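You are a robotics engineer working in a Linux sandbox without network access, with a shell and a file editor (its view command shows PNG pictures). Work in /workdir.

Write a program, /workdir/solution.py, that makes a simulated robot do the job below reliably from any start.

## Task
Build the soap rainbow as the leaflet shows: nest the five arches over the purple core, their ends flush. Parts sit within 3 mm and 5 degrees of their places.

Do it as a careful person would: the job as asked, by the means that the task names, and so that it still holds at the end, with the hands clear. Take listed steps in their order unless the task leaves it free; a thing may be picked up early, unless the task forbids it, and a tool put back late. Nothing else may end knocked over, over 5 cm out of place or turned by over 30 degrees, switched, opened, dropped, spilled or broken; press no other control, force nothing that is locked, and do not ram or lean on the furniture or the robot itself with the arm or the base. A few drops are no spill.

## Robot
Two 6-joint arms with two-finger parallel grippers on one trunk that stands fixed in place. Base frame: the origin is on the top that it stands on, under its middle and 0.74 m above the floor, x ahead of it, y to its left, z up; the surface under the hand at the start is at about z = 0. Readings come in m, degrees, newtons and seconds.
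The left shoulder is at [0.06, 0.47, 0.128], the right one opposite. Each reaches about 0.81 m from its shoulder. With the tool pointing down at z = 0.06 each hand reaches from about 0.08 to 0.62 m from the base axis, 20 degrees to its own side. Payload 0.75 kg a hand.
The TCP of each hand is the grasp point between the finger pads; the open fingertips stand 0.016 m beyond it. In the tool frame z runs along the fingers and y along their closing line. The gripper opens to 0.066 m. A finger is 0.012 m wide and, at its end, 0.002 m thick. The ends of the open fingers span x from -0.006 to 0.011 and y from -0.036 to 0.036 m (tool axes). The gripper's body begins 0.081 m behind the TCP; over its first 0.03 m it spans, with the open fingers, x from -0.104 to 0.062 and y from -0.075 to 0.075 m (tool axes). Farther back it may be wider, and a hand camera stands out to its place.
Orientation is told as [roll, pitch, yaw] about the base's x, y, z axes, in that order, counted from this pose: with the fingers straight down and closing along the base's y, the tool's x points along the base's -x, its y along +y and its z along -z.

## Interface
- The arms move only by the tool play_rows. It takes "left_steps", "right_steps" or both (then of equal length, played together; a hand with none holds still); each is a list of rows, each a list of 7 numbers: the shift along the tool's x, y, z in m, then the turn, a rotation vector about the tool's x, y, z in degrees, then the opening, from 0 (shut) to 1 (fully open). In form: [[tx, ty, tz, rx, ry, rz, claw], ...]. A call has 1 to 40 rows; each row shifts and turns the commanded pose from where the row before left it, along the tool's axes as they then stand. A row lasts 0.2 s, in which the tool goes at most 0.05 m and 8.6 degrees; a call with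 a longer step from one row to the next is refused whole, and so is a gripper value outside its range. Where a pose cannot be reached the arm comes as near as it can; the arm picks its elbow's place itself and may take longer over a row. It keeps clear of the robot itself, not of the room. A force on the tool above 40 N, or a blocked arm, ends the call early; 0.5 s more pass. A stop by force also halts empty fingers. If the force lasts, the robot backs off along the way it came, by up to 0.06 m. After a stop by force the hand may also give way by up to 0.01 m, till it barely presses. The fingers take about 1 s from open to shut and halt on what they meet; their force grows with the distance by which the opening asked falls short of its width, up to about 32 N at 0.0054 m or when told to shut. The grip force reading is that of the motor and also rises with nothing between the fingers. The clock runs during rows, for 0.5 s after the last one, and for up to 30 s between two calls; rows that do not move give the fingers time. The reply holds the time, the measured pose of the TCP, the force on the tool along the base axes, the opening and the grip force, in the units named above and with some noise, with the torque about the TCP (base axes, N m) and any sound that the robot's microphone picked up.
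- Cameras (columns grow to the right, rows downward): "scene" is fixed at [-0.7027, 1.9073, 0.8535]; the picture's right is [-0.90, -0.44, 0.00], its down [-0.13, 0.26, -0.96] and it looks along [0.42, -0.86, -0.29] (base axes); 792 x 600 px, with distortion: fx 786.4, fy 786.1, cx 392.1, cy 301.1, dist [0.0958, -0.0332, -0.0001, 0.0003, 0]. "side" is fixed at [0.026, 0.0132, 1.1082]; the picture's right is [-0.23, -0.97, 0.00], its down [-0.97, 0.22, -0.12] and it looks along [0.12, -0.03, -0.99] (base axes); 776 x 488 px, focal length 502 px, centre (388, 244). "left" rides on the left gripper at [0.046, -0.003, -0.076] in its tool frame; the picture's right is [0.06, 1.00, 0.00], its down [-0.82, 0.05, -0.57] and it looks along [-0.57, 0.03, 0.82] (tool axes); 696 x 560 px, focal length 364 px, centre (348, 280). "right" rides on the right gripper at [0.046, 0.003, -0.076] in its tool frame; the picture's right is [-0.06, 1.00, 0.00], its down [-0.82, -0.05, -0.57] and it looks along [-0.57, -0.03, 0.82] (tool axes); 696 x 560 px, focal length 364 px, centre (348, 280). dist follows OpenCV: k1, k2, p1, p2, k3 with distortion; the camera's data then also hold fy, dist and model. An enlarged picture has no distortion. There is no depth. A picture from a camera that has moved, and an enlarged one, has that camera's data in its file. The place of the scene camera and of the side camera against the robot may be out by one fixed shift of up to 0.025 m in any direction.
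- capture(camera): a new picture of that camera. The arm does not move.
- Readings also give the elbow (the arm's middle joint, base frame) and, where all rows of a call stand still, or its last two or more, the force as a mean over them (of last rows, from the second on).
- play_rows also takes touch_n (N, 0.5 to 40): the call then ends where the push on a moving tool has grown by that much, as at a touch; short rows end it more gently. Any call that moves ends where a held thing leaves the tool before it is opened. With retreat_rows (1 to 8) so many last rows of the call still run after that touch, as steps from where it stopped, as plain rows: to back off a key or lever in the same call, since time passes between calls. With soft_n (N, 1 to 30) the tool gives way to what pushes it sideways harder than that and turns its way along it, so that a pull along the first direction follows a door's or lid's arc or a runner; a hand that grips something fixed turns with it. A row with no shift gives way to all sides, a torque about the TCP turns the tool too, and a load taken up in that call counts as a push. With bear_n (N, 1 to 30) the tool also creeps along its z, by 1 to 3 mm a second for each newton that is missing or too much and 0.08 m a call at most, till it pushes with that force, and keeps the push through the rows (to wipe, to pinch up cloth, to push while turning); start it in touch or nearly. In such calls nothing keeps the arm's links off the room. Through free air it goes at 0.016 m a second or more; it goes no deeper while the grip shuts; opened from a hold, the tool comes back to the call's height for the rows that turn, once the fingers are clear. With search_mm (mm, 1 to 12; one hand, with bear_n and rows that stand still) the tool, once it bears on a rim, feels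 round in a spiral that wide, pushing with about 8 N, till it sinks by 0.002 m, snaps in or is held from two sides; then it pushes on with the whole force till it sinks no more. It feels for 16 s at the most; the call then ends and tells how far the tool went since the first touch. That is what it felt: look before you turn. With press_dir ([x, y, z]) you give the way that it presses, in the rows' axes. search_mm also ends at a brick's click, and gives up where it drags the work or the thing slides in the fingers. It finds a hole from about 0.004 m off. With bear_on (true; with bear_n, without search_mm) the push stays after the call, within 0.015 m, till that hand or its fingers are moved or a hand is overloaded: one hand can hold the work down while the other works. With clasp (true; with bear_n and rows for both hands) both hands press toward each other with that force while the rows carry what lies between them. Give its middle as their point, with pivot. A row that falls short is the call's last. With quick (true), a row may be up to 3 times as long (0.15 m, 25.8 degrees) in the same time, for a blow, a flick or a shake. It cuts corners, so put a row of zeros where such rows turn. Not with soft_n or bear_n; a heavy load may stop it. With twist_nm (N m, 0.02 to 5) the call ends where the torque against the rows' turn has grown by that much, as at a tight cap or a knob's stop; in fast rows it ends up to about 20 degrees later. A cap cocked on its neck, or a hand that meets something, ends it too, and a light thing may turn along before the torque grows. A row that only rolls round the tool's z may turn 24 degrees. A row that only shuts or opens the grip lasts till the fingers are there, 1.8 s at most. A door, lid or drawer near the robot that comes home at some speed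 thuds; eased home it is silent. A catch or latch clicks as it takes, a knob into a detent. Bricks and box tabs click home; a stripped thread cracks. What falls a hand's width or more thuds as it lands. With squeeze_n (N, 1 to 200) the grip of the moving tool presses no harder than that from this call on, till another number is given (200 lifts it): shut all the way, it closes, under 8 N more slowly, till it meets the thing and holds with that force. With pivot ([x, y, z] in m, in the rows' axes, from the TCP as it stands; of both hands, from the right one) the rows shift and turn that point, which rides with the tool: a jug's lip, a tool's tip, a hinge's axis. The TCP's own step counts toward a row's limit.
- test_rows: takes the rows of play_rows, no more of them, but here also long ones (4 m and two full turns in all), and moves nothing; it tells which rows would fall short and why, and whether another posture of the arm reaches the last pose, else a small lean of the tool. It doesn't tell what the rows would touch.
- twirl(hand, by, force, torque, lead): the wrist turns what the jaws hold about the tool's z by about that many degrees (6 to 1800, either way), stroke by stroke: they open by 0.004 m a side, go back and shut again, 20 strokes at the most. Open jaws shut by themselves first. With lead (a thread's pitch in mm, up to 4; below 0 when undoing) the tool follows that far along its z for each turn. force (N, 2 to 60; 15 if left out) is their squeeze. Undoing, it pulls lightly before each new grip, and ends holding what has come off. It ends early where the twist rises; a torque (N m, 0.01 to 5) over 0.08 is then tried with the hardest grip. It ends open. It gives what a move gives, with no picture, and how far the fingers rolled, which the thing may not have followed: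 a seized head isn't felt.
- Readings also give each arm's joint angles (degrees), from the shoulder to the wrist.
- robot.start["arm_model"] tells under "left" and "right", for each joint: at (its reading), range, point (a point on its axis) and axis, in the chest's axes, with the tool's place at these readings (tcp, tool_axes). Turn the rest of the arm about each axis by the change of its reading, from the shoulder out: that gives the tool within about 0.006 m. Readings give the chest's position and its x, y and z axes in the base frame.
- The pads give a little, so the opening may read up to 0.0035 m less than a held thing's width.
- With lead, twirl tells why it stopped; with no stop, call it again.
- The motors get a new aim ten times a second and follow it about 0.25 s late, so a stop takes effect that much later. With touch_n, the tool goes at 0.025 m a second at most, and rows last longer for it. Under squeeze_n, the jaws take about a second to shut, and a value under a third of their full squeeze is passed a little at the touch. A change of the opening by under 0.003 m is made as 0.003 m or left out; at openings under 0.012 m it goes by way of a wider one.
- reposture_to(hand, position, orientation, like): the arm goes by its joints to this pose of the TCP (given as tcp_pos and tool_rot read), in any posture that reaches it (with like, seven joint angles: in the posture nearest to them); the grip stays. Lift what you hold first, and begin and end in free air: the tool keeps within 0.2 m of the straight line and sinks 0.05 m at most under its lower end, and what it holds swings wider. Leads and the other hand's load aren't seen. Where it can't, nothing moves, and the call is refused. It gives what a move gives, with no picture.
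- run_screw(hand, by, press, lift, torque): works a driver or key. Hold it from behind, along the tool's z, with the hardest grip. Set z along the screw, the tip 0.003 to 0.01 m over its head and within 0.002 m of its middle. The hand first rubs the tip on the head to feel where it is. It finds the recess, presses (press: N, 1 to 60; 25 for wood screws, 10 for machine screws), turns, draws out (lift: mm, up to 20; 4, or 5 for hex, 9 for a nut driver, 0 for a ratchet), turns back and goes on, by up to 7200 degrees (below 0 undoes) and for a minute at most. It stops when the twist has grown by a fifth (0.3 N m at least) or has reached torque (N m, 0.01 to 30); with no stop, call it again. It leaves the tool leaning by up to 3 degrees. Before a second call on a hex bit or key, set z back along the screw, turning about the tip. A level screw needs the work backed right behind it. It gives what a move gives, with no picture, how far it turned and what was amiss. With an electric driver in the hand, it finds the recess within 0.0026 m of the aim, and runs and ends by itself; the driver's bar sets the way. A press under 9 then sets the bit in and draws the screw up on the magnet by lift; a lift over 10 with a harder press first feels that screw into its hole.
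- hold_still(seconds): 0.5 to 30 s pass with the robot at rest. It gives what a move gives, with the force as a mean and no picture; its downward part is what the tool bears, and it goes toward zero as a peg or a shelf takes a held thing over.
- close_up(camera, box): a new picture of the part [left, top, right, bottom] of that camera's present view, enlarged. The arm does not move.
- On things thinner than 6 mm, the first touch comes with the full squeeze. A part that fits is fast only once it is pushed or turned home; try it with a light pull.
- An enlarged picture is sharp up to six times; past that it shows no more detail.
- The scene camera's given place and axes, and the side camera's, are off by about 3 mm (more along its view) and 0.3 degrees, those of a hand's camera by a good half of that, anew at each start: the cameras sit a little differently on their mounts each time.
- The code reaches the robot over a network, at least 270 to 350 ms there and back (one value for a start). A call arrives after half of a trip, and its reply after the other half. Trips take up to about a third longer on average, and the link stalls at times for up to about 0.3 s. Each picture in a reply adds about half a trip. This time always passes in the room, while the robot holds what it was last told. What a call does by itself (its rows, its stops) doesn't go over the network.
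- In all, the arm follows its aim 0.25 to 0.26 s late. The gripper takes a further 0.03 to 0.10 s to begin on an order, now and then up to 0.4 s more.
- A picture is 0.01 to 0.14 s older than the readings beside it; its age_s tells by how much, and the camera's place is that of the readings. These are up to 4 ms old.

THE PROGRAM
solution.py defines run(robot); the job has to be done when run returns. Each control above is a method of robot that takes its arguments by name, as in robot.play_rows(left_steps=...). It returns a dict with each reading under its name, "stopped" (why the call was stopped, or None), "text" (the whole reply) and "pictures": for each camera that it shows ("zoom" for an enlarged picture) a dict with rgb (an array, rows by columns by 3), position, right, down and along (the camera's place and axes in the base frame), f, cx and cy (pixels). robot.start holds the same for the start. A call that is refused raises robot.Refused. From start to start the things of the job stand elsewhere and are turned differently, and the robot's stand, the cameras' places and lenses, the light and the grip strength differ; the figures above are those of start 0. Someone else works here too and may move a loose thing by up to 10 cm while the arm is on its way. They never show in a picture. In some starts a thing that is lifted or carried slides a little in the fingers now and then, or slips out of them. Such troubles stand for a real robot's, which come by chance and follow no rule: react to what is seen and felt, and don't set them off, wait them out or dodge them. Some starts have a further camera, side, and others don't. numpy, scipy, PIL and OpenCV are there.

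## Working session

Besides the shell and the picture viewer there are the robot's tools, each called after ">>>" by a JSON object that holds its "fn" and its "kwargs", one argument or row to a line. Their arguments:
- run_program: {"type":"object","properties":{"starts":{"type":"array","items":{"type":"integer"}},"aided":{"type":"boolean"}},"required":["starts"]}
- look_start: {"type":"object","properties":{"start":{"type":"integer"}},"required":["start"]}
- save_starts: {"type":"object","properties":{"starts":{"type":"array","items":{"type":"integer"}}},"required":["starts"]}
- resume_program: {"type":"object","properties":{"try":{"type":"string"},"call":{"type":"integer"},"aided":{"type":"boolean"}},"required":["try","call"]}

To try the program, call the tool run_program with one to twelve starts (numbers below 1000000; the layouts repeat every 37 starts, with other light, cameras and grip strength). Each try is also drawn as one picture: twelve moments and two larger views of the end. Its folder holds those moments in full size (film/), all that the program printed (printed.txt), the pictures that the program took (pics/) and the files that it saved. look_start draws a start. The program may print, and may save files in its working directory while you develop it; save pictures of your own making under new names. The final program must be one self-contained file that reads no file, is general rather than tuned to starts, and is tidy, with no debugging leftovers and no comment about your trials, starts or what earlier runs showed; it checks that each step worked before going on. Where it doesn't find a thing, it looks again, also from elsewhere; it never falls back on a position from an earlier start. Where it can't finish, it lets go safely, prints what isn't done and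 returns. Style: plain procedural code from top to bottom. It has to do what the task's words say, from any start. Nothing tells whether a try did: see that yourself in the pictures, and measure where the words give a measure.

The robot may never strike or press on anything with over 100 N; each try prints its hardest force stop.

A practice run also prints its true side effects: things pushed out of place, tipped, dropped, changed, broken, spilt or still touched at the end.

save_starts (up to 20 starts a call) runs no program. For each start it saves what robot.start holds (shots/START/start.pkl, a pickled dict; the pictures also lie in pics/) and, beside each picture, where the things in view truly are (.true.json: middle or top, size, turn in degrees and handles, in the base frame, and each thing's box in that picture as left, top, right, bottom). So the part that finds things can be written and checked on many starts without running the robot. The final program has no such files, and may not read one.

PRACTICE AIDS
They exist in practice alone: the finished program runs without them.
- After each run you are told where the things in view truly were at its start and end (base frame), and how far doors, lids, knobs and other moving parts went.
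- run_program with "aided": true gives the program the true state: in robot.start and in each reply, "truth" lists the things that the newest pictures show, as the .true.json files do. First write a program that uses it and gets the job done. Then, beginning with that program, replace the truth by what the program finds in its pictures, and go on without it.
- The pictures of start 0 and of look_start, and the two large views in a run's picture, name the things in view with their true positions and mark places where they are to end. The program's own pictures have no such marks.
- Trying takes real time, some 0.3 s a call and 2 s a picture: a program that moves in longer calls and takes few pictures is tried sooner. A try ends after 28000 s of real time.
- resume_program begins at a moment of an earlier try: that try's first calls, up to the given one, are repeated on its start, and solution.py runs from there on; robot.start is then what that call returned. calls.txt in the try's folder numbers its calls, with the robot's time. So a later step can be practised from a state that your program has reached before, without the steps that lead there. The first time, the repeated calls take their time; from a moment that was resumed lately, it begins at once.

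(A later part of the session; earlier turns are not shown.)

```bash
cd /workdir && wc -l src/*.py dev/wrap.py && cat src/p0_head.py src/p1_move.py
```

```text
  102 src/p0_head.py
  122 src/p1_move.py
  226 src/p2_see.py
  116 src/p3_plan.py
  290 src/p4_job.py
   42 dev/wrap.py
  898 total
"""Build the soap rainbow: nest five arches over the purple core of the mould.

The right hand does the work and its camera does all the measuring. A pose is a pair
(axes, place) in the base frame. An arch's frame, like the mould's, lies at the middle of
its curve: x across its width, y along its length, z towards its crown.
"""
import cv2
import numpy as np
from scipy.spatial.transform import Rotation

# The parts (m), from the core outwards, and their colours (hue from, hue to, least saturation).
RADIUS = {"purple": 0.011, "blue": 0.018, "green": 0.025, "yellow": 0.032, "orange": 0.039, "red": 0.046}
HUES = {"purple": (255, 310, 0.2), "blue": (190, 250, 0.15), "green": (80, 160, 0.3),
        "yellow": (41, 65, 0.65), "orange": (15, 33, 0.74), "red": (-15, 13, 0.55)}
LAYERS = list(RADIUS)
HALF_LENGTH = 0.02235
LEG = 0.008
WALL = 0.0065
CORE_HEIGHT = 0.028
RIM = -0.0037
BLOCK = np.array([[0.07, 0.046, RIM], [-0.07, 0.046, RIM], [-0.07, -0.046, RIM], [0.07, -0.046, RIM]])
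POCKET = np.array([[0.047, 0.023, RIM], [-0.047, 0.023, RIM], [-0.047, -0.023, RIM], [0.047, -0.023, RIM]])
TABLE_RGB = np.array([125.0, 97.0, 68.0])

# The robot.
DOWN = np.diag([-1.0, 1.0, -1.0])
SHOULDERS = {"left": np.array([0.06, 0.47, 0.128]), "right": np.array([0.06, -0.47, 0.128])}
WRIST = 0.2
JOINTS = [0, 1, 3, 4, 5, 6]
DEAD_BAND = np.radians([0.38, 0.7, -0.65, 0.5, 0.55, 0.6])
FULL_OPENING = 0.066
FINGER = np.array([[0.0126, 0.0101, -0.005], [0.0086, 0, 0.016], [-0.0017, 0, 0.016], [-0.0061, 0, -0.01]])
TIP = np.array([0.0035, 0, 0.016])
SQUEEZE = 20
BITE = 0.007
SURVEY = [(-0.27, 0), (-0.17, 0), (-0.1, 6), (-0.05, 15), (0.0, 25), (-0.38, 0), (-0.44, -8)]
SAG_LIMIT = np.array([0.015, 0.015, 0.018, 4, 4, 4])


# ---------------------------------------------------------------- geometry

def unit(vectors):
    return vectors / (np.linalg.norm(vectors, axis=-1, keepdims=True) + 1e-12)


def turn(x, y, z):
    """Rotation matrix of a rotation vector in degrees."""
    return Rotation.from_rotvec([x, y, z], degrees=True).as_matrix()


def degrees_of(matrix):
    """Rotation vector, in degrees, of a rotation matrix."""
    return Rotation.from_matrix(matrix).as_rotvec(degrees=True)


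def placed(pose, points):
    return points @ pose[0].T + pose[1]


def compose(first, second):
    return first[0] @ second[0], placed(first, second[1])


def inverse(pose):
    return pose[0].T, -pose[1] @ pose[0]


def shifted(pose, shift):
    return pose[0], pose[1] + shift


def gap(pose, goal):
    """How far a pose is off its goal, along (m) and about (degrees) the goal's axes."""
    axes, place = compose(inverse(goal), pose)
    return place, degrees_of(axes)


def facing(pose, direction):
    """The pose of a two-ended part, counted so that its x points with the direction."""
    return pose if pose[0][:, 0] @ direction >= 0 else (pose[0] @ turn(0, 0, 180), pose[1])


def upright(pose, height):
    """The same place and heading, standing level at the height."""
    return turn(0, 0, np.degrees(np.arctan2(-pose[0][0, 1], pose[0][1, 1]))), np.r_[pose[1][:2], height]


def leaning(lean_x, lean_y, yaw):
    """Tool axes: fingers down, turned by yaw, then leant about the base's x and y."""
    return turn(lean_x, lean_y, 0) @ turn(0, 0, yaw) @ DOWN


def lean_of(pose, hand="right"):
    """The inverse of leaning, with the yaw that the wrist's roll can take; and that roll."""
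    along = pose[0][:, 2]
    lean = unit(np.cross([0, 0, -1], along)) * np.degrees(np.arccos(np.clip(-along[2], -1, 1)))
    yaw = degrees_of(turn(*-lean) @ pose[0] @ DOWN)[2]
    wrist = pose[1] - WRIST * along - SHOULDERS[hand]
    heading = np.degrees(np.arctan2(wrist[1], wrist[0]))
    roll = (yaw - heading + 180) % 360 - 180
    return np.array([lean[0], lean[1], heading + roll]), roll


# ---------------------------------------------------------------- moving

def read_pose(reply, hand):
    axes = Rotation.from_euler("xyz", reply[hand + "_tool_rot"], degrees=True).as_matrix() @ DOWN
    return axes, np.array(reply[hand + "_tcp_pos"], float)


def camera_pose(picture):
    axes = Rotation.from_matrix(np.array([picture["right"], picture["down"], picture["along"]]).T)
    return axes.as_matrix(), np.array(picture["position"], float)


def new_arm(robot, hand):
    """What is known of an arm. 'aim' is its commanded pose and 'sag' how far it rests off that;
    'skew' turns its readings into the true orientation; 'mount' is its camera in the tool frame."""
    pose = read_pose(robot.start, hand)
    return {"robot": robot, "hand": hand, "reply": robot.start, "aim": pose, "claw": 1.0,
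            "sag": np.zeros(6), "skew": np.eye(3), "gain": np.ones(3), "mount_error": np.zeros(3),
            "mount": compose(inverse(pose), camera_pose(robot.start["pictures"][hand]))}


def tool_pose(arm):
    axes, place = read_pose(arm["reply"], arm["hand"])
    return arm["skew"] @ axes, place


def opening(arm):
    return arm["reply"][arm["hand"] + "_opening"]


def rows_through(arm, aims):
    rows = []
    for before, after in zip([arm["aim"]] + aims, aims):
        rows.append(np.r_[(*gap(after, before), arm["claw"])].tolist())
    return {arm["hand"] + "_steps": rows}


def play(arm, aims, **options):
    """Send the hand through commanded poses. False if it was stopped on the way."""
    for first in range(0, len(aims), 40):
        part = aims[first:first + 40]
        arm["reply"] = arm["robot"].play_rows(**rows_through(arm, part), **options)
        arm["aim"] = part[-1]
        reached = read_pose(arm["reply"], arm["hand"])
        shift, twist = gap(reached, arm["aim"])
        if arm["reply"]["stopped"] or np.linalg.norm(shift) > 0.03 or np.linalg.norm(twist) > 8:
            print("move cut short:", arm["reply"]["stopped"] or "out of reach")
            arm["aim"] = reached
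            return False
    return True


def aim_for(arm, pose):
    """The pose to command so that the tool comes to rest at the given one."""
    return turn(*-arm["sag"][3:]) @ arm["skew"].T @ pose[0], pose[1] - arm["sag"][:3]


def way_between(hand, start, end, step, swing=6):
    """Poses along the straight line, rolling the way round that the wrist allows."""
    lean_from, lean_to = lean_of(start, hand)[0], lean_of(end, hand)[0]
    count = 1 + int(max(np.linalg.norm(end[1] - start[1]) / step, np.linalg.norm(lean_to - lean_from) / swing))
    return [(leaning(*(lean_from + share * (lean_to - lean_from))), start[1] + share * (end[1] - start[1]))
            for share in np.arange(1, count + 1) / count]


def glide(arm, poses, step=0.025):
    aims = [arm["aim"]]
    for pose in poses:
        aims += way_between(arm["hand"], aims[-1], aim_for(arm, pose), step)
    return play(arm, aims[1:] + aims[-1:])


def travel(arm, pose, height):
    """Up to the height, across, and down to the pose."""
    axes, place = tool_pose(arm)
    rise = [(axes, np.r_[place[:2], height])] if place[2] < height - 0.015 else []
    above = [(pose[0], np.r_[pose[1][:2], height])] if pose[1][2] < height else []
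    return glide(arm, rise + above + [pose])


def friction_band(arm):
    """The tool's shift and turn when every joint is led across its friction."""
    model = arm["robot"].start["arm_model"][arm["hand"]]
    angles = arm["reply"][arm["hand"] + "_joint angles"]
    link, joints = (np.eye(3), np.zeros(3)), []
    for i in JOINTS:
        axis, point = unit(np.array(model["axis"][i], float)), np.array(model["point"][i], float)
        joints.append((link[0] @ axis, placed(link, point)))
        swing = turn(*axis * (angles[i] - model["at"][i]))
        link = compose(link, (swing, point - swing @ point))
    tcp = placed(link, np.array(model["tcp"], float))
    return DEAD_BAND @ np.array([np.r_[np.cross(axis, tcp - point), np.degrees(axis)] for axis, point in joints])


def shake_to(arm, pose, strongest=1.5):
    """Go to a near pose and rock the joints, less and less, so that friction lets them reach it."""
    aim, band = aim_for(arm, pose), friction_band(arm)
    aims = way_between(arm["hand"], arm["aim"], aim, 0.005, 3)
    for i, size in enumerate(np.linspace(strongest, 0.5, 8)):
        rock = (-1) ** i * size * band
        aims += [(turn(*rock[3:]) @ aim[0], aim[1] + rock[:3])] * 2
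    return play(arm, aims + [aim] * 2)


def settle(arm, pose, within):
    """Bring the tool to a near pose in free air, learning how it sags there."""
    for _ in range(3):
        if not shake_to(arm, pose):
            return False
        axes, place = tool_pose(arm)
        error = np.r_[place - pose[1], degrees_of(axes @ pose[0].T)]
        arm["sag"] = np.clip(arm["sag"] + error, -SAG_LIMIT, SAG_LIMIT)
        if np.linalg.norm(error[:3]) < within:
            break
    return True


def set_claw(arm, claw):
    arm["claw"] = claw
    return play(arm, [arm["aim"]] * 7, squeeze_n=SQUEEZE)
```

```bash
cd /workdir && cat src/p2_see.py
```

```text
# ---------------------------------------------------------------- seeing

def look(arm):
    """A picture of the hand camera, with where it and the tool truly were."""
    picture = arm["robot"].capture(camera=arm["hand"])["pictures"][arm["hand"]]
    axes, place = compose(camera_pose(picture), inverse(arm["mount"]))
    tool = arm["skew"] @ axes, place
    rgb = cv2.GaussianBlur(np.asarray(picture["rgb"], np.float32), (0, 0), 0.7) * np.float32(arm["gain"])
    view = {"rgb": rgb, "hsv": cv2.cvtColor(rgb, cv2.COLOR_RGB2HSV), "tool": tool, "opening": opening(arm),
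            "camera": compose(tool, shifted(arm["mount"], arm["mount_error"])),
            "f": picture["f"], "centre": np.array([picture["cx"], picture["cy"]]) - 0.5}
    view["border"] = np.pad(np.zeros(np.subtract(rgb.shape[:2], 4), np.uint8), 2, constant_values=1)
    view["fingers"] = view["border"].copy()
    for side in (-1, 1):
        outer, top, bottom, inner = project(view, tool, finger_corners(view, side))
        paint(view["fingers"], [top, bottom, top + 900 * unit(outer - top), bottom + 900 * unit(inner - bottom)], 5)
    return view


def project(view, pose, points):
    """The pixels of points that are given in the frame of a pose."""
    local = placed(compose(inverse(view["camera"]), pose), points)
    return view["centre"] + view["f"] * local[..., :2] / np.maximum(local[..., 2:], 1e-3)


def on_level(view, pixels, height):
    """Where the rays of pixels meet a level plane."""
    axes, place = view["camera"]
    rays = np.insert((pixels - view["centre"]) / view["f"], 2, 1, axis=-1) @ axes.T
    return place + rays * (place[2] - height) / np.maximum(-rays[..., 2:], 0.05)


def paint(mask, pixels, margin):
    hull = cv2.convexHull(np.clip(np.round(pixels), -3000, 3000).astype(np.int32))
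    cv2.fillPoly(mask, [hull], 1)
    cv2.polylines(mask, [hull], True, 1, 2 * margin + 1)
    return mask


def sample(image, pixels):
    grid = pixels.reshape(len(pixels), -1, 2).astype(np.float32)
    values = cv2.remap(image, grid, None, cv2.INTER_LINEAR, borderMode=cv2.BORDER_REPLICATE)
    return values.reshape(pixels.shape[:-1] + image.shape[2:])


def chroma(rgb):
    return (rgb + 5) / (rgb + 5).sum(axis=-1, keepdims=True)


def outlines(mask, least_area):
    mask = cv2.morphologyEx(mask.astype(np.uint8), cv2.MORPH_OPEN, np.ones((3, 3)))
    mask = cv2.morphologyEx(mask, cv2.MORPH_CLOSE, np.ones((7, 7)))
    contours = cv2.findContours(mask, cv2.RETR_EXTERNAL, cv2.CHAIN_APPROX_NONE)[0]
    return [contour[:, 0] for contour in contours if cv2.contourArea(contour) > least_area]


def colour_patches(view, name):
    low, high, least = HUES[name]
    hue, saturation, value = cv2.split(view["hsv"])
    return outlines(((hue - low) % 360 < high - low) & (saturation > least) & (saturation * value > 12), 80)


def paper_sheets(view):
    """Outlines of the leaflets: large, white, and ahead of the work."""
    hue, saturation, value = cv2.split(view["hsv"])
    ahead = on_level(view, np.indices(hue.shape).T[..., ::-1].swapaxes(0, 1), 0)[..., 0] > 0.33
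    scale = view["f"] / view["camera"][1][2]
    return outlines((saturation < 0.31) & (value > 100) & ahead, 0.003 * scale ** 2)


def finger_corners(view, side):
    return (FINGER + [0, view["opening"] / 2, 0]) * [1, side, 1]


def arch_corners(name):
    angle = np.linspace(0, np.pi, 37)
    across = RADIUS[name] * np.r_[1, np.cos(angle), -1]
    up = np.r_[-LEG, RADIUS[name] * np.sin(angle), -LEG]
    return np.vstack([np.c_[across, np.full(len(up), end), up] for end in (-HALF_LENGTH, HALF_LENGTH)])


def adjust(view, pose, prior, spread, points, normals, found, scale):
    """Move a pose so that its points fall on the lines found for them in the picture.

    spread is the doubt in the prior pose: about (degrees) and along (m) its own axes.
    Returns the pose and the points' misses in pixels."""
    stiffness = 1 / np.r_[np.radians(spread[:3]), spread[3:]] ** 2
    to_camera = view["camera"][0].T @ prior[0]
    for _ in range(4):
        local = placed(compose(inverse(view["camera"]), pose), points)
        misses = ((found - project(view, pose, points)) * normals).sum(axis=1)
        slope = np.c_[normals, -(normals * local[:, :2]).sum(axis=1) / local[:, 2]]
        slope = slope * view["f"] / local[:, 2:] @ to_camera
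        rates = np.c_[np.cross(points @ pose[0].T @ prior[0], slope), slope]
        weighted = rates.T / (4 * (scale ** 2 + misses ** 2))
        shift, twist = gap(pose, prior)
        step = np.linalg.solve(weighted @ rates + np.diag(stiffness),
                               weighted @ misses - stiffness * np.r_[np.radians(twist), shift])
        pose = turn(*np.degrees(prior[0] @ step[:3])) @ pose[0], pose[1] + prior[0] @ step[3:]
    return pose, misses


def find_edges(view, pixels, normals, reach, colour):
    """Along each normal, the place where the colour ends (None: where the dark fingers end)."""
    steps = np.arange(-reach - 1, reach + 1.1, 0.5)
    lines = pixels[:, None] + normals[:, None] * steps[:, None]
    sideways = (normals[:, ::-1] * [1, -1])[:, None]
    rgb = np.mean([sample(view["rgb"], lines + k * sideways) for k in range(-2, 3)], axis=0)
    change, brightness = rgb[:, 2:] - rgb[:, :-2], rgb[:, 1:-1].sum(axis=2)
    contrast = np.linalg.norm(change, axis=2)
    if colour is None:
        score = change.sum(axis=2) / (brightness + 200)
    else:
        unlike = np.linalg.norm(chroma(rgb) - colour, axis=2)
        score = 3 * (unlike[:, 2:] - unlike[:, :-2]) + contrast / (brightness + 60)
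    near = np.abs(np.arange(score.shape[1]) - score.argmax(axis=1)[:, None]) <= 2
    best = np.clip((contrast * near).argmax(axis=1), 1, score.shape[1] - 2)
    before, peak, after = (contrast[np.arange(len(best)), best + k] for k in (-1, 0, 1))
    fraction = np.clip(0.5 * (before - after) / np.minimum(before - 2 * peak + after, -1e-9), -1, 1)
    return pixels + normals * (steps[best + 1] + 0.5 * fraction)[:, None]


def fit_edges(view, pose, prior, spread, edges_at, colour, hidden, reach):
    """Fit a body by its edges, searching ever less far. edges_at(pose) gives their two ends.
    Returns the pose and the share of the visible edge that was found in its place."""
    while True:
        starts, ends = edges_at(pose)
        runs = project(view, pose, ends) - project(view, pose, starts)
        lengths = np.minimum(np.linalg.norm(runs, axis=1), 900)
        marks = np.arange(0.5, lengths.sum(), 3)
        edge = np.searchsorted(np.cumsum(lengths), marks)
        points = ends[edge] + (starts - ends)[edge] * ((np.cumsum(lengths)[edge] - marks) / lengths[edge])[:, None]
        pixels, normals = project(view, pose, points), unit(runs)[edge, ::-1] * [1, -1]
        shown = sum(sample(hidden, pixels + k * reach * normals) for k in (-1, 0, 1)) == 0
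        if shown.sum() < 12:
            return pose, 0.0
        found = find_edges(view, pixels[shown], normals[shown], reach, colour)
        pose, misses = adjust(view, pose, prior, spread, points[shown], normals[shown], found, reach / 5)
        if reach <= 2.5:
            return pose, np.mean(np.abs(misses) < 0.8)
        reach = max(2.5, reach * 0.68)


def fit_patch(view, name, patch, prior, spread, hidden):
    """Rough pose of an arch from the extent of its colour patch, and the mean miss in m."""
    angle = np.arange(48) * np.pi / 24
    compass = np.c_[np.cos(angle), np.sin(angle)]
    farthest = patch[(patch @ compass.T).argmax(axis=0)]
    pose, corners = prior, arch_corners(name)
    shown = sample(hidden, farthest + 2 * compass) == 0
    if shown.sum() < 8:
        return pose, 1.0
    for scale in (12, 5, 2):
        points = corners[(project(view, pose, corners) @ compass.T).argmax(axis=0)]
        pose, misses = adjust(view, pose, prior, spread, points[shown], compass[shown],
                              (farthest + 0.5 * compass)[shown], scale)
    pixel = np.linalg.norm(pose[1] - view["camera"][1]) / view["f"]
    return pose, np.abs(misses).mean() * pixel + 0.006 * (1 - shown.mean())


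def fit_arch(view, name, pose, prior, spread, hidden, reach=14):
    """Exact pose of an arch from its silhouette."""
    corners = arch_corners(name)

    def silhouette(pose):
        hull = cv2.convexHull(project(view, pose, corners).astype(np.float32), returnPoints=False)[:, 0]
        starts, ends = corners[hull], corners[np.roll(hull, -1)]
        solid = np.abs(starts - ends)[:, 0] < RADIUS[name]
        return starts[solid], ends[solid]

    colour = np.median(chroma(sample(view["rgb"], project(view, pose, corners * [0.8, 0.6, 0.9]))), axis=0)
    return fit_edges(view, pose, prior, spread, silhouette, colour, hidden, reach)


def fit_mould(view, prior, spread, hidden, reach):
    """Exact pose of the mould from the edges of its top: the outer ones and the pocket's ends."""
    def top_edges(pose):
        eye = placed(inverse(pose), view["camera"][1])
        middles = (BLOCK + np.roll(BLOCK, 1, axis=0)) * [0.5, 0.5, 0]
        sharp = ((eye - middles) * unit(middles)).sum(axis=1) < 0.005
        return (np.vstack([BLOCK[sharp], POCKET[[1, 3]]]),
                np.vstack([np.roll(BLOCK, 1, axis=0)[sharp], POCKET[[2, 0]]]))

    wood = project(view, prior, np.array([[x, y, RIM] for x in np.linspace(-0.06, 0.06, 13) for y in (-0.035, 0.035)]))
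    wood = wood[sample(hidden, wood) == 0]
    if len(wood) < 3:
        return prior, 0.0
    colour = np.median(chroma(sample(view["rgb"], wood)), axis=0)
    return fit_edges(view, prior, prior, spread, top_edges, colour, hidden, reach)


def sightings(view, name, height):
    """Where the picture may show that arch standing: (doubt, pose), the surest first."""
    leaflets = np.zeros_like(view["border"])
    for sheet in paper_sheets(view):
        paint(leaflets, sheet, 0)
    patches = [patch for patch in colour_patches(view, name) if sample(leaflets, patch).mean() < 0.8]
    patches = sorted(patches, key=cv2.contourArea)[-6:]
    # A highlight may cut an arch's colour in two, so pairs of patches are tried as well.
    patches += [np.vstack([one, other]) for i, one in enumerate(patches) for other in patches[:i]]
    spread = [2, 2, 40, 0.03, 0.03, 0.005]
    found = []
    for patch in patches:
        extent = on_level(view, patch, height + RADIUS[name] / 2)
        if not RADIUS[name] < np.ptp(extent, axis=0).max() < 0.055 + 2.5 * RADIUS[name]:
            continue
        place = np.r_[(extent.min(axis=0) + extent.max(axis=0))[:2] / 2, height]
        pose, miss = min((fit_patch(view, name, patch, (turn(0, 0, yaw), place), spread, view["fingers"])
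                          for yaw in (0, 45, 90, 135)), key=lambda fit: fit[1])
        if miss < 0.012:
            pose, match = fit_arch(view, name, pose, upright(pose, height), spread, view["fingers"], 8)
            found.append((miss + 0.006 * (1 - match) + 0.1 * abs(pose[1][2] - height), pose))
    return sorted(found, key=lambda sighting: sighting[0])


def calibrate_mount(arm, view):
    """Correct the camera's place on the hand by where it sees the open fingers."""
    one, other = finger_corners(view, 1)[::-1], finger_corners(view, -1)
    edges = np.vstack([one[:-1], other[:-1]]), np.vstack([one[1:], other[1:]])
    pose, match = fit_edges(view, view["tool"], view["tool"], [0.1] * 3 + [0.003] * 3,
                            lambda pose: edges, None, view["border"], 20)
    if match > 0.75:
        arm["mount_error"] = arm["mount_error"] - gap(pose, view["tool"])[0]
    return match > 0.75
```

```bash
cd /workdir && cat src/p3_plan.py src/p4_job.py
```

```text
# ---------------------------------------------------------------- planning

def hand_points(claw):
    """Points on the fingers and on the underside of the gripper's body, in the tool frame."""
    fingers = [[x, side * (claw * FULL_OPENING / 2 + out), TIP[2] - back]
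               for back in np.linspace(0, 0.08, 9) for side in (-1, 1) for out in (0, 0.002 + back / 2)
               for x in (-0.002 - back / 6, 0.009 + back / 5)]
    body = [[x, y, -0.081] for x in np.linspace(-0.104, 0.062, 10) for y in np.linspace(-0.075, 0.075, 9)]
    return np.array(fingers + body)


def ground_height(world, points, margin, but):
    """Height of whatever stands within the margin of each point, leaving one arch out."""
    bodies = [(pose, RADIUS[name]) for name, pose in world["arches"].items() if name != but]
    height = np.zeros(len(points))
    for pose, radius in bodies + [(world["mould"], RADIUS[world["top"]])]:
        across, along, _ = np.abs(placed(inverse(upright(pose, 0)), points)).T
        over = (across < radius + margin) & (along < HALF_LENGTH + margin)
        top = pose[1][2] + np.sqrt(np.maximum((radius + margin) ** 2 - across ** 2, 0))
        height = np.maximum(height, over * top)
    across, along, _ = np.abs(placed(inverse(world["mould"]), points)).T
    height = np.maximum(height, ((across < 0.08 + margin) & (along < 0.056 + margin)) * (0.025 + margin))
    front = world["leaflet"][np.clip(((points[:, 1] + 0.8) / 0.02).astype(int), 0, 79)]
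    return np.maximum(height, 2 * (points[:, 0] + margin - front))


def crowding(world, pose, claw, but):
    """Cost of the hand's coming close to, or touching, the table and what stands on it."""
    points = placed(pose, hand_points(claw))
    return sum(cost * np.any(points[:, 2] < np.maximum(ground_height(world, points, margin, but), margin / 2))
               for margin, cost in ((0.014, 8), (0.009, 25), (0.004, 300)))


def within_reach(pose):
    """A quick test: the wrist neither too far nor too near, clear of the trunk, and able to roll."""
    wrist = pose[1] - WRIST * pose[0][:, 2]
    offset = wrist - SHOULDERS["right"]
    return (np.linalg.norm(offset) < 0.57 and np.linalg.norm(offset[:2]) > 0.175
            and wrist[0] > 0.183 + 0.24 * wrist[1] and abs(lean_of(pose)[1]) < 155)


def backed(pose, distance):
    return shifted(pose, -distance * pose[0][:, 2])


def stations(pose, height):
    """Where the hand has to go to work at a pose: above it, backed off it, and there."""
    return [(pose[0], np.r_[pose[1][:2], height]), backed(pose, 0.09), pose]


def robot_agrees(arm, poses):
    """Ask the robot itself whether it can get to the poses, one after the other."""
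    aims = [arm["aim"]]
    for pose in poses:
        aims += way_between(arm["hand"], aims[-1], aim_for(arm, pose), 0.15, 45)
    return "every row is in reach" in arm["robot"].test_rows(**rows_through(arm, aims[1:]))["text"]


def first_possible(arm, choices, height):
    """Of (cost, pose, ...) choices, the cheapest that the arm can reach."""
    for choice in sorted(choices, key=lambda choice: choice[0])[:25]:
        if choice[0] < 300 and robot_agrees(arm, stations(choice[1], height)):
            return choice
    return None


def carry_height(world, name):
    """Height of the TCP at which a held arch passes over all the rest."""
    tallest = max([pose[1][2] + RADIUS[other] for other, pose in world["arches"].items() if other != name]
                  + [CORE_HEIGHT + RADIUS[world["top"]]])
    return tallest + 0.025 + LEG + RADIUS[name] + TIP[2] - BITE


def grip_on(name, flip, pitch, roll, bite):
    """The tool's pose in an arch's frame, with a finger on each end of the crown."""
    axes = turn(0, 0, flip) @ turn(0, pitch, 0) @ turn(roll, 0, 0) @ DOWN
    beyond = bite - WALL / 2 + HALF_LENGTH * abs(np.sin(np.radians(roll)))
    return axes, [0, 0, RADIUS[name] - WALL / 2] + axes @ ([0, 0, beyond] - TIP)


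def choose_grip(arm, world, name):
    """(cost, pose, grip, claw, square): a square grip can nest the arch, a slanted one only move it."""
    choices, height = [], carry_height(world, name)
    yaw_now = lean_of(tool_pose(arm))[0][2]
    for flip in (0, 180):
        for pitch in range(-42, 43, 7):
            for roll in range(-28, 29, 4):
                square = roll == 0 and abs(pitch) <= 7
                grip = grip_on(name, flip, pitch, roll, BITE if square or abs(roll) > 12 else BITE + 0.003)
                pose = compose(world["arches"][name], grip)
                if all(within_reach(station) for station in stations(pose, height)):
                    cost = 20 * (not square) + abs(pitch) + 2.5 * abs(roll) + abs(lean_of(pose)[0][2] - yaw_now) / 60
                    choices += [(cost + 40 * (1 - claw) + crowding(world, pose, claw, name), pose, grip, claw, square)
                                for claw in (1.0, 0.85)]
    return first_possible(arm, choices, height)


def choose_spot(arm, world, name, held):
    """(cost, pose, spot): a free place on the table where the held arch can be gripped squarely."""
    choices, height = [], carry_height(world, name)
    now = compose(tool_pose(arm), held)
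    footprint = np.array([[x, y, 0] for x in np.linspace(-1, 1, 7) * RADIUS[name] for y in np.linspace(-0.04, 0.04, 7)])
    for x in np.arange(0.16, 0.37, 0.02):
        for y in np.arange(-0.5, 0.03, 0.02):
            for swing in range(-90, 91, 30):
                spot = turn(0, 0, swing) @ upright(now, 0)[0], np.array([x, y, LEG])
                if ground_height(world, placed(spot, footprint), 0.018, name).any():
                    continue
                pose, regrip = compose(spot, inverse(held)), compose(spot, grip_on(name, 0, 0, 0, BITE))
                roomy = [shifted(regrip, shift) for shift in ([-0.015, 0, 0], [0.01, 0.015, height - regrip[1][2]])]
                if all(within_reach(station) for station in stations(pose, height) + roomy):
                    cost = 30 * np.linalg.norm((spot[1] - now[1])[:2]) + abs(swing) / 45
                    choices.append((cost + crowding(world, pose, 1, name) + crowding(world, regrip, 1, name), pose, spot))
    return first_possible(arm, choices, height)


# ---------------------------------------------------------------- finding things

def park_left_arm(robot):
    """Take the left hand out of the right one's way."""
    arm = new_arm(robot, "left")
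    for _ in range(3):
        if tool_pose(arm)[1][1] > 0.35:
            break
        glide(arm, [(leaning(0, 0, 0), np.array([0.28, 0.42, 0.25]))])
    return tool_pose(arm)[1][1] > 0.35


def survey_views(arm, x):
    """Pictures from high up, strip by strip over the table."""
    for y, lean in SURVEY:
        travel(arm, (leaning(lean, 0, 90), np.array([x, y, 0.27])), 0.14)
        yield look(arm)


def turn_skew(arm, correction, mould):
    """Correct the tool's orientation; the mould, as seen from the tool, turns with it."""
    arm["skew"] = correction @ arm["skew"]
    tcp = tool_pose(arm)[1]
    return correction @ mould[0], tcp + correction @ (mould[1] - tcp)


def measure_mould(arm, mould):
    """Look at the mould from close by. That it is level gives the tilt of the tool's readings,
    and that it stays put while the hand moves along it gives their yaw."""
    seen = []
    for along, height in ((-0.01, 0.15), (-0.04, 0.13), (0.02, 0.13)):
        mould = facing(upright(mould, CORE_HEIGHT), mould[1] - SHOULDERS["right"])
        travel(arm, (mould[0] @ DOWN, placed(mould, np.array([along, 0, height - CORE_HEIGHT]))), 0.13)
        calibrate_mount(arm, look(arm)) if not seen else None
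        view = look(arm)
        cores = [pose for _, pose in sightings(view, "purple", CORE_HEIGHT)[:1]]
        fits = [fit_mould(view, upright(guess, guess[1][2]), [5, 5, 5, 0.01, 0.01, 0.01], view["fingers"], 25)
                for guess in cores + [mould]]
        mould, match = max(fits, key=lambda fit: fit[1])
        if match < 0.6:
            return None
        mould = turn_skew(arm, turn(*np.degrees(np.cross(mould[0][:, 2], [0, 0, 1]))), mould)
        seen.append((view["tool"][1], mould[1] - view["tool"][1]))
    moved, looked_moved = seen[2][0] - seen[1][0], seen[1][1] - seen[2][1]
    yaw = np.degrees(np.arcsin(np.cross(unit(looked_moved * [1, 1, 0]), unit(moved * [1, 1, 0]))[2]))
    return facing(turn_skew(arm, turn(0, 0, np.clip(yaw, -8, 8)), mould), mould[1] - SHOULDERS["right"])


def find_mould(arm):
    """Search for the purple core, and measure the mould around it."""
    travel(arm, (leaning(0, 0, 90), np.array([0.27, SURVEY[0][0], 0.27])), 0.14)
    arm["gain"] = TABLE_RGB / np.median(look(arm)["rgb"][:200, 200:500], axis=(0, 1))
    for x in (0.27, 0.22, 0.31):
        for view in survey_views(arm, x):
            for doubt, core in sightings(view, "purple", CORE_HEIGHT)[:1]:
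                if doubt < 0.009 and core[1][0] < 0.36 and within_reach((leaning(0, 0, 45), core[1])):
                    mould = measure_mould(arm, core)
                    if mould is not None:
                        return mould
    return None


def survey(arm, world, x):
    """Find the arches that are still loose, and the front edge of the leaflets."""
    loose = LAYERS[LAYERS.index(world["top"]) + 1:]
    best = {}
    world["leaflet"] = np.full(80, 1.0)
    for view in survey_views(arm, x):
        for sheet in paper_sheets(view):
            edge = on_level(view, sheet, 0)
            edge = edge[np.linalg.norm(edge - view["tool"][1], axis=1) < 0.45]
            for strip in (-1, 0, 1):
                np.minimum.at(world["leaflet"], ((edge[:, 1] + 0.8) / 0.02).astype(int).clip(1, 78) + strip, edge[:, 0])
        for name in loose:
            for doubt, pose in sightings(view, name, LEG):
                doubt += 0.003 * sum(other == name and np.linalg.norm(place - pose[1]) < 0.03
                                     for other, place in world["missed"])
                if doubt < best.get(name, (0.016,))[0]:
                    best[name] = doubt, pose
    world["arches"] = {name: upright(pose, LEG) for name, (_, pose) in best.items()}


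def find_again(view, name, guess, within):
    """The pose of an arch that should be near the guess, or None."""
    spread = [3, 1, 15, 0.02, 0.02, 0.005]
    starts = [guess] + [facing(pose, guess[0][:, 0]) for _, pose in sightings(view, name, guess[1][2])[:2]]
    fits = [fit_arch(view, name, start, (guess[0], start[1]), spread, view["fingers"]) for start in starts]
    fits = [(pose, match) for pose, match in fits if match > 0.6 and abs(pose[1][2] - guess[1][2]) < 0.012
            and np.linalg.norm(pose[1] - guess[1]) < within]
    return max(fits, key=lambda fit: fit[1])[0] if fits else None


def holding(arm):
    return 0.036 < opening(arm) < 0.049


def see_held(view, name, held):
    """Where the held arch now sits in the tool frame, or None if it is not there."""
    prior = compose(view["tool"], held)
    spread = [6, 1, 4, 0.005, 0.002, 0.005]
    fits = [fit_arch(view, name, prior, prior, spread, view["border"], 9)]
    if fits[0][1] < 0.75:
        for patch in sorted(colour_patches(view, name), key=cv2.contourArea)[-1:]:
            start = fit_patch(view, name, patch, prior, spread, view["border"])[0]
            fits.append(fit_arch(view, name, start, prior, spread, view["border"]))
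    pose, match = max(fits, key=lambda fit: fit[1])
    return compose(inverse(view["tool"]), pose) if match > 0.5 else None


def see_mould(view, world, name, arch):
    """Measure the mould anew by the edges that the hand and the arches leave in view."""
    hidden = paint(view["fingers"].copy(), project(view, arch, arch_corners(name)), 3)
    paint(hidden, project(view, world["mould"], arch_corners(world["top"])), 4)
    mould, match = fit_mould(view, world["mould"], [0.5, 0.5, 0.7, 0.002, 0.003, 0.0015], hidden, 14)
    if match > 0.6:
        world["mould"] = mould
    return match > 0.6


# ---------------------------------------------------------------- handling

def let_go(arm):
    """Open the fingers and draw them back along themselves."""
    set_claw(arm, 1.0)
    glide(arm, [backed(tool_pose(arm), 0.05)], 0.01)


def pick(arm, world, name):
    """Grip an arch. Returns its pose in the tool frame and whether the grip is square, or None."""
    arches = world["arches"]
    for _ in range(4):
        choice = choose_grip(arm, world, name)
        if choice is None:
            print("no way to grip the", name, "arch")
            return None
        _, pose, grip, arm["claw"], square = choice
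        shift, twist = gap(tool_pose(arm), backed(pose, 0.09))
        if world.get("in view") == name and np.linalg.norm(shift) < 0.025 and np.linalg.norm(twist) < 15:
            break
        travel(arm, backed(pose, 0.09), 0.12)
        arch = find_again(look(arm), name, arches[name], 0.12)
        if arch is None:
            return None
        arches[name], world["in view"] = arch, name
    world["in view"] = None
    for distance in (0.025, 0, 0, 0, 0):
        goal = backed(compose(arches[name], grip), distance)
        if not (glide(arm, [backed(goal, 0.004)], 0.012) if distance else True) or not settle(arm, goal, 0.0015):
            break
        view = look(arm)
        arch = find_again(view, name, arches[name], 0.012)
        if arch is None:
            break
        arches[name] = arch
        shift, twist = gap(view["tool"], compose(arch, grip))
        if np.all(np.abs(shift) < [0.0025, 0.002, 0.0012]) and np.all(np.abs(twist) < [2, 3, 2]):
            set_claw(arm, 0.0)
            view = look(arm)
            held = see_held(view, name, compose(inverse(view["tool"]), arch)) if holding(arm) else None
            if held is None:
                break
            return held, square
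    let_go(arm)
    return None


def carry(arm, world, name, pose):
    """Lift the held arch clear of the rest, and bring the tool to the pose."""
    axes, place = tool_pose(arm)
    height = carry_height(world, name)
    return glide(arm, [(axes, np.r_[place[:2], height])], 0.012) and travel(arm, pose, height) and holding(arm)


def set_aside(arm, world, name, held):
    """Stand the held arch on a free spot of the table."""
    choice = choose_spot(arm, world, name, held)
    if choice is None:
        return False
    spot = choice[2]
    if not carry(arm, world, name, shifted(choice[1], [0, 0, 0.025])):
        return False
    held = see_held(look(arm), name, held)
    if held is None:
        return False
    settle(arm, compose(shifted(spot, [0, 0, 0.012]), inverse(held)), 0.002)
    shake_to(arm, compose(shifted(spot, [0, 0, -0.002]), inverse(held)), 1.0)
    let_go(arm)
    world["arches"][name] = spot
    return True


def is_seated(arch, mould):
    shift, twist = gap(arch, mould)
    return np.all(np.abs(shift) < [0.0024, 0.0018, 0.0016]) and abs(twist[0]) < 2 and abs(twist[2]) < 3


def nest(arm, world, name, held):
    """Lower the held arch over the rainbow, into the pocket. Returns its pose there, or None."""
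    held = facing(held, [-1, 0, 0])

    def over(height):
        return compose(shifted(world["mould"], [0, 0, height]), inverse(held))

    height = RADIUS[world["top"]] + LEG + 0.008
    if not carry(arm, world, name, over(height + 0.005)):
        return None
    presses = 0
    for _ in range(14):
        if not (settle(arm, over(height), 0.0008) if height > 0 else shake_to(arm, over(height), 1.3)):
            return None
        view = look(arm)
        held = see_held(view, name, held) if holding(arm) else None
        if held is None:
            return None
        arch = compose(view["tool"], held)
        see_mould(view, world, name, arch)
        shift, twist = gap(arch, world["mould"])
        print("   nest %s h %.1f" % (name, height * 1e3), np.round(shift * 1e3, 1), np.round(twist, 1))
        if height < 0:
            presses += 1
            if is_seated(arch, world["mould"]) or presses == 3:
                break
            height = 0.016
        elif height > 0.016:
            height = 0.016
        elif abs(shift[0]) < 0.001 and abs(shift[1]) < 0.0005 and abs(twist[0]) < 0.8 and abs(twist[2]) < 0.6:
            height = -0.002
    set_claw(arm, 1.0)
    glide(arm, [backed(tool_pose(arm), 0.035)], 0.008)
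    view = look(arm)
    arch = find_again(view, name, world["mould"], 0.03)
    if arch is not None:
        see_mould(view, world, name, arch)
        print("   left %s" % name, np.round(gap(arch, world["mould"])[0] * 1e3, 1), np.round(gap(arch, world["mould"])[1], 1))
    return arch


def add_layer(arm, world, name):
    """Bring one arch to its place, starting over from what is seen whenever a step fails."""
    arches_seen = 0
    for _ in range(10):
        if name not in world["arches"]:
            survey(arm, world, (0.27, 0.22, 0.31)[arches_seen % 3])
            arches_seen += 1
            if name not in world["arches"]:
                continue
        grip = pick(arm, world, name)
        if grip is None:
            print("could not pick the", name, "arch")
            world["missed"].append((name, world["arches"].pop(name)[1]))
            continue
        held, square = grip
        if not square:
            if not set_aside(arm, world, name, held):
                print("lost the", name, "arch")
                let_go(arm)
                del world["arches"][name]
            continue
        arch = nest(arm, world, name, held)
        if arch is None:
            print("lost the", name, "arch")
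            let_go(arm)
            del world["arches"][name]
        elif is_seated(arch, world["mould"]):
            del world["arches"][name]
            world["top"] = name
            return True
        else:
            print("the", name, "arch is not seated")
            world["arches"][name] = arch
    return False


def run(robot):
    if not park_left_arm(robot):
        print("Not done: the left arm could not be moved out of the way.")
        return
    arm = new_arm(robot, "right")
    world = {"mould": find_mould(arm), "top": "purple", "arches": {}, "missed": []}
    if world["mould"] is None:
        print("Not done: the mould was not found.")
        return
    for name in LAYERS[1:]:
        if not add_layer(arm, world, name):
            print("Not done:", ", ".join(LAYERS[LAYERS.index(name):]), "not nested.")
            break
    else:
        print("The rainbow is built.")
    travel(arm, (leaning(0, 0, 45), np.array([0.28, -0.35, 0.22])), 0.14)
```

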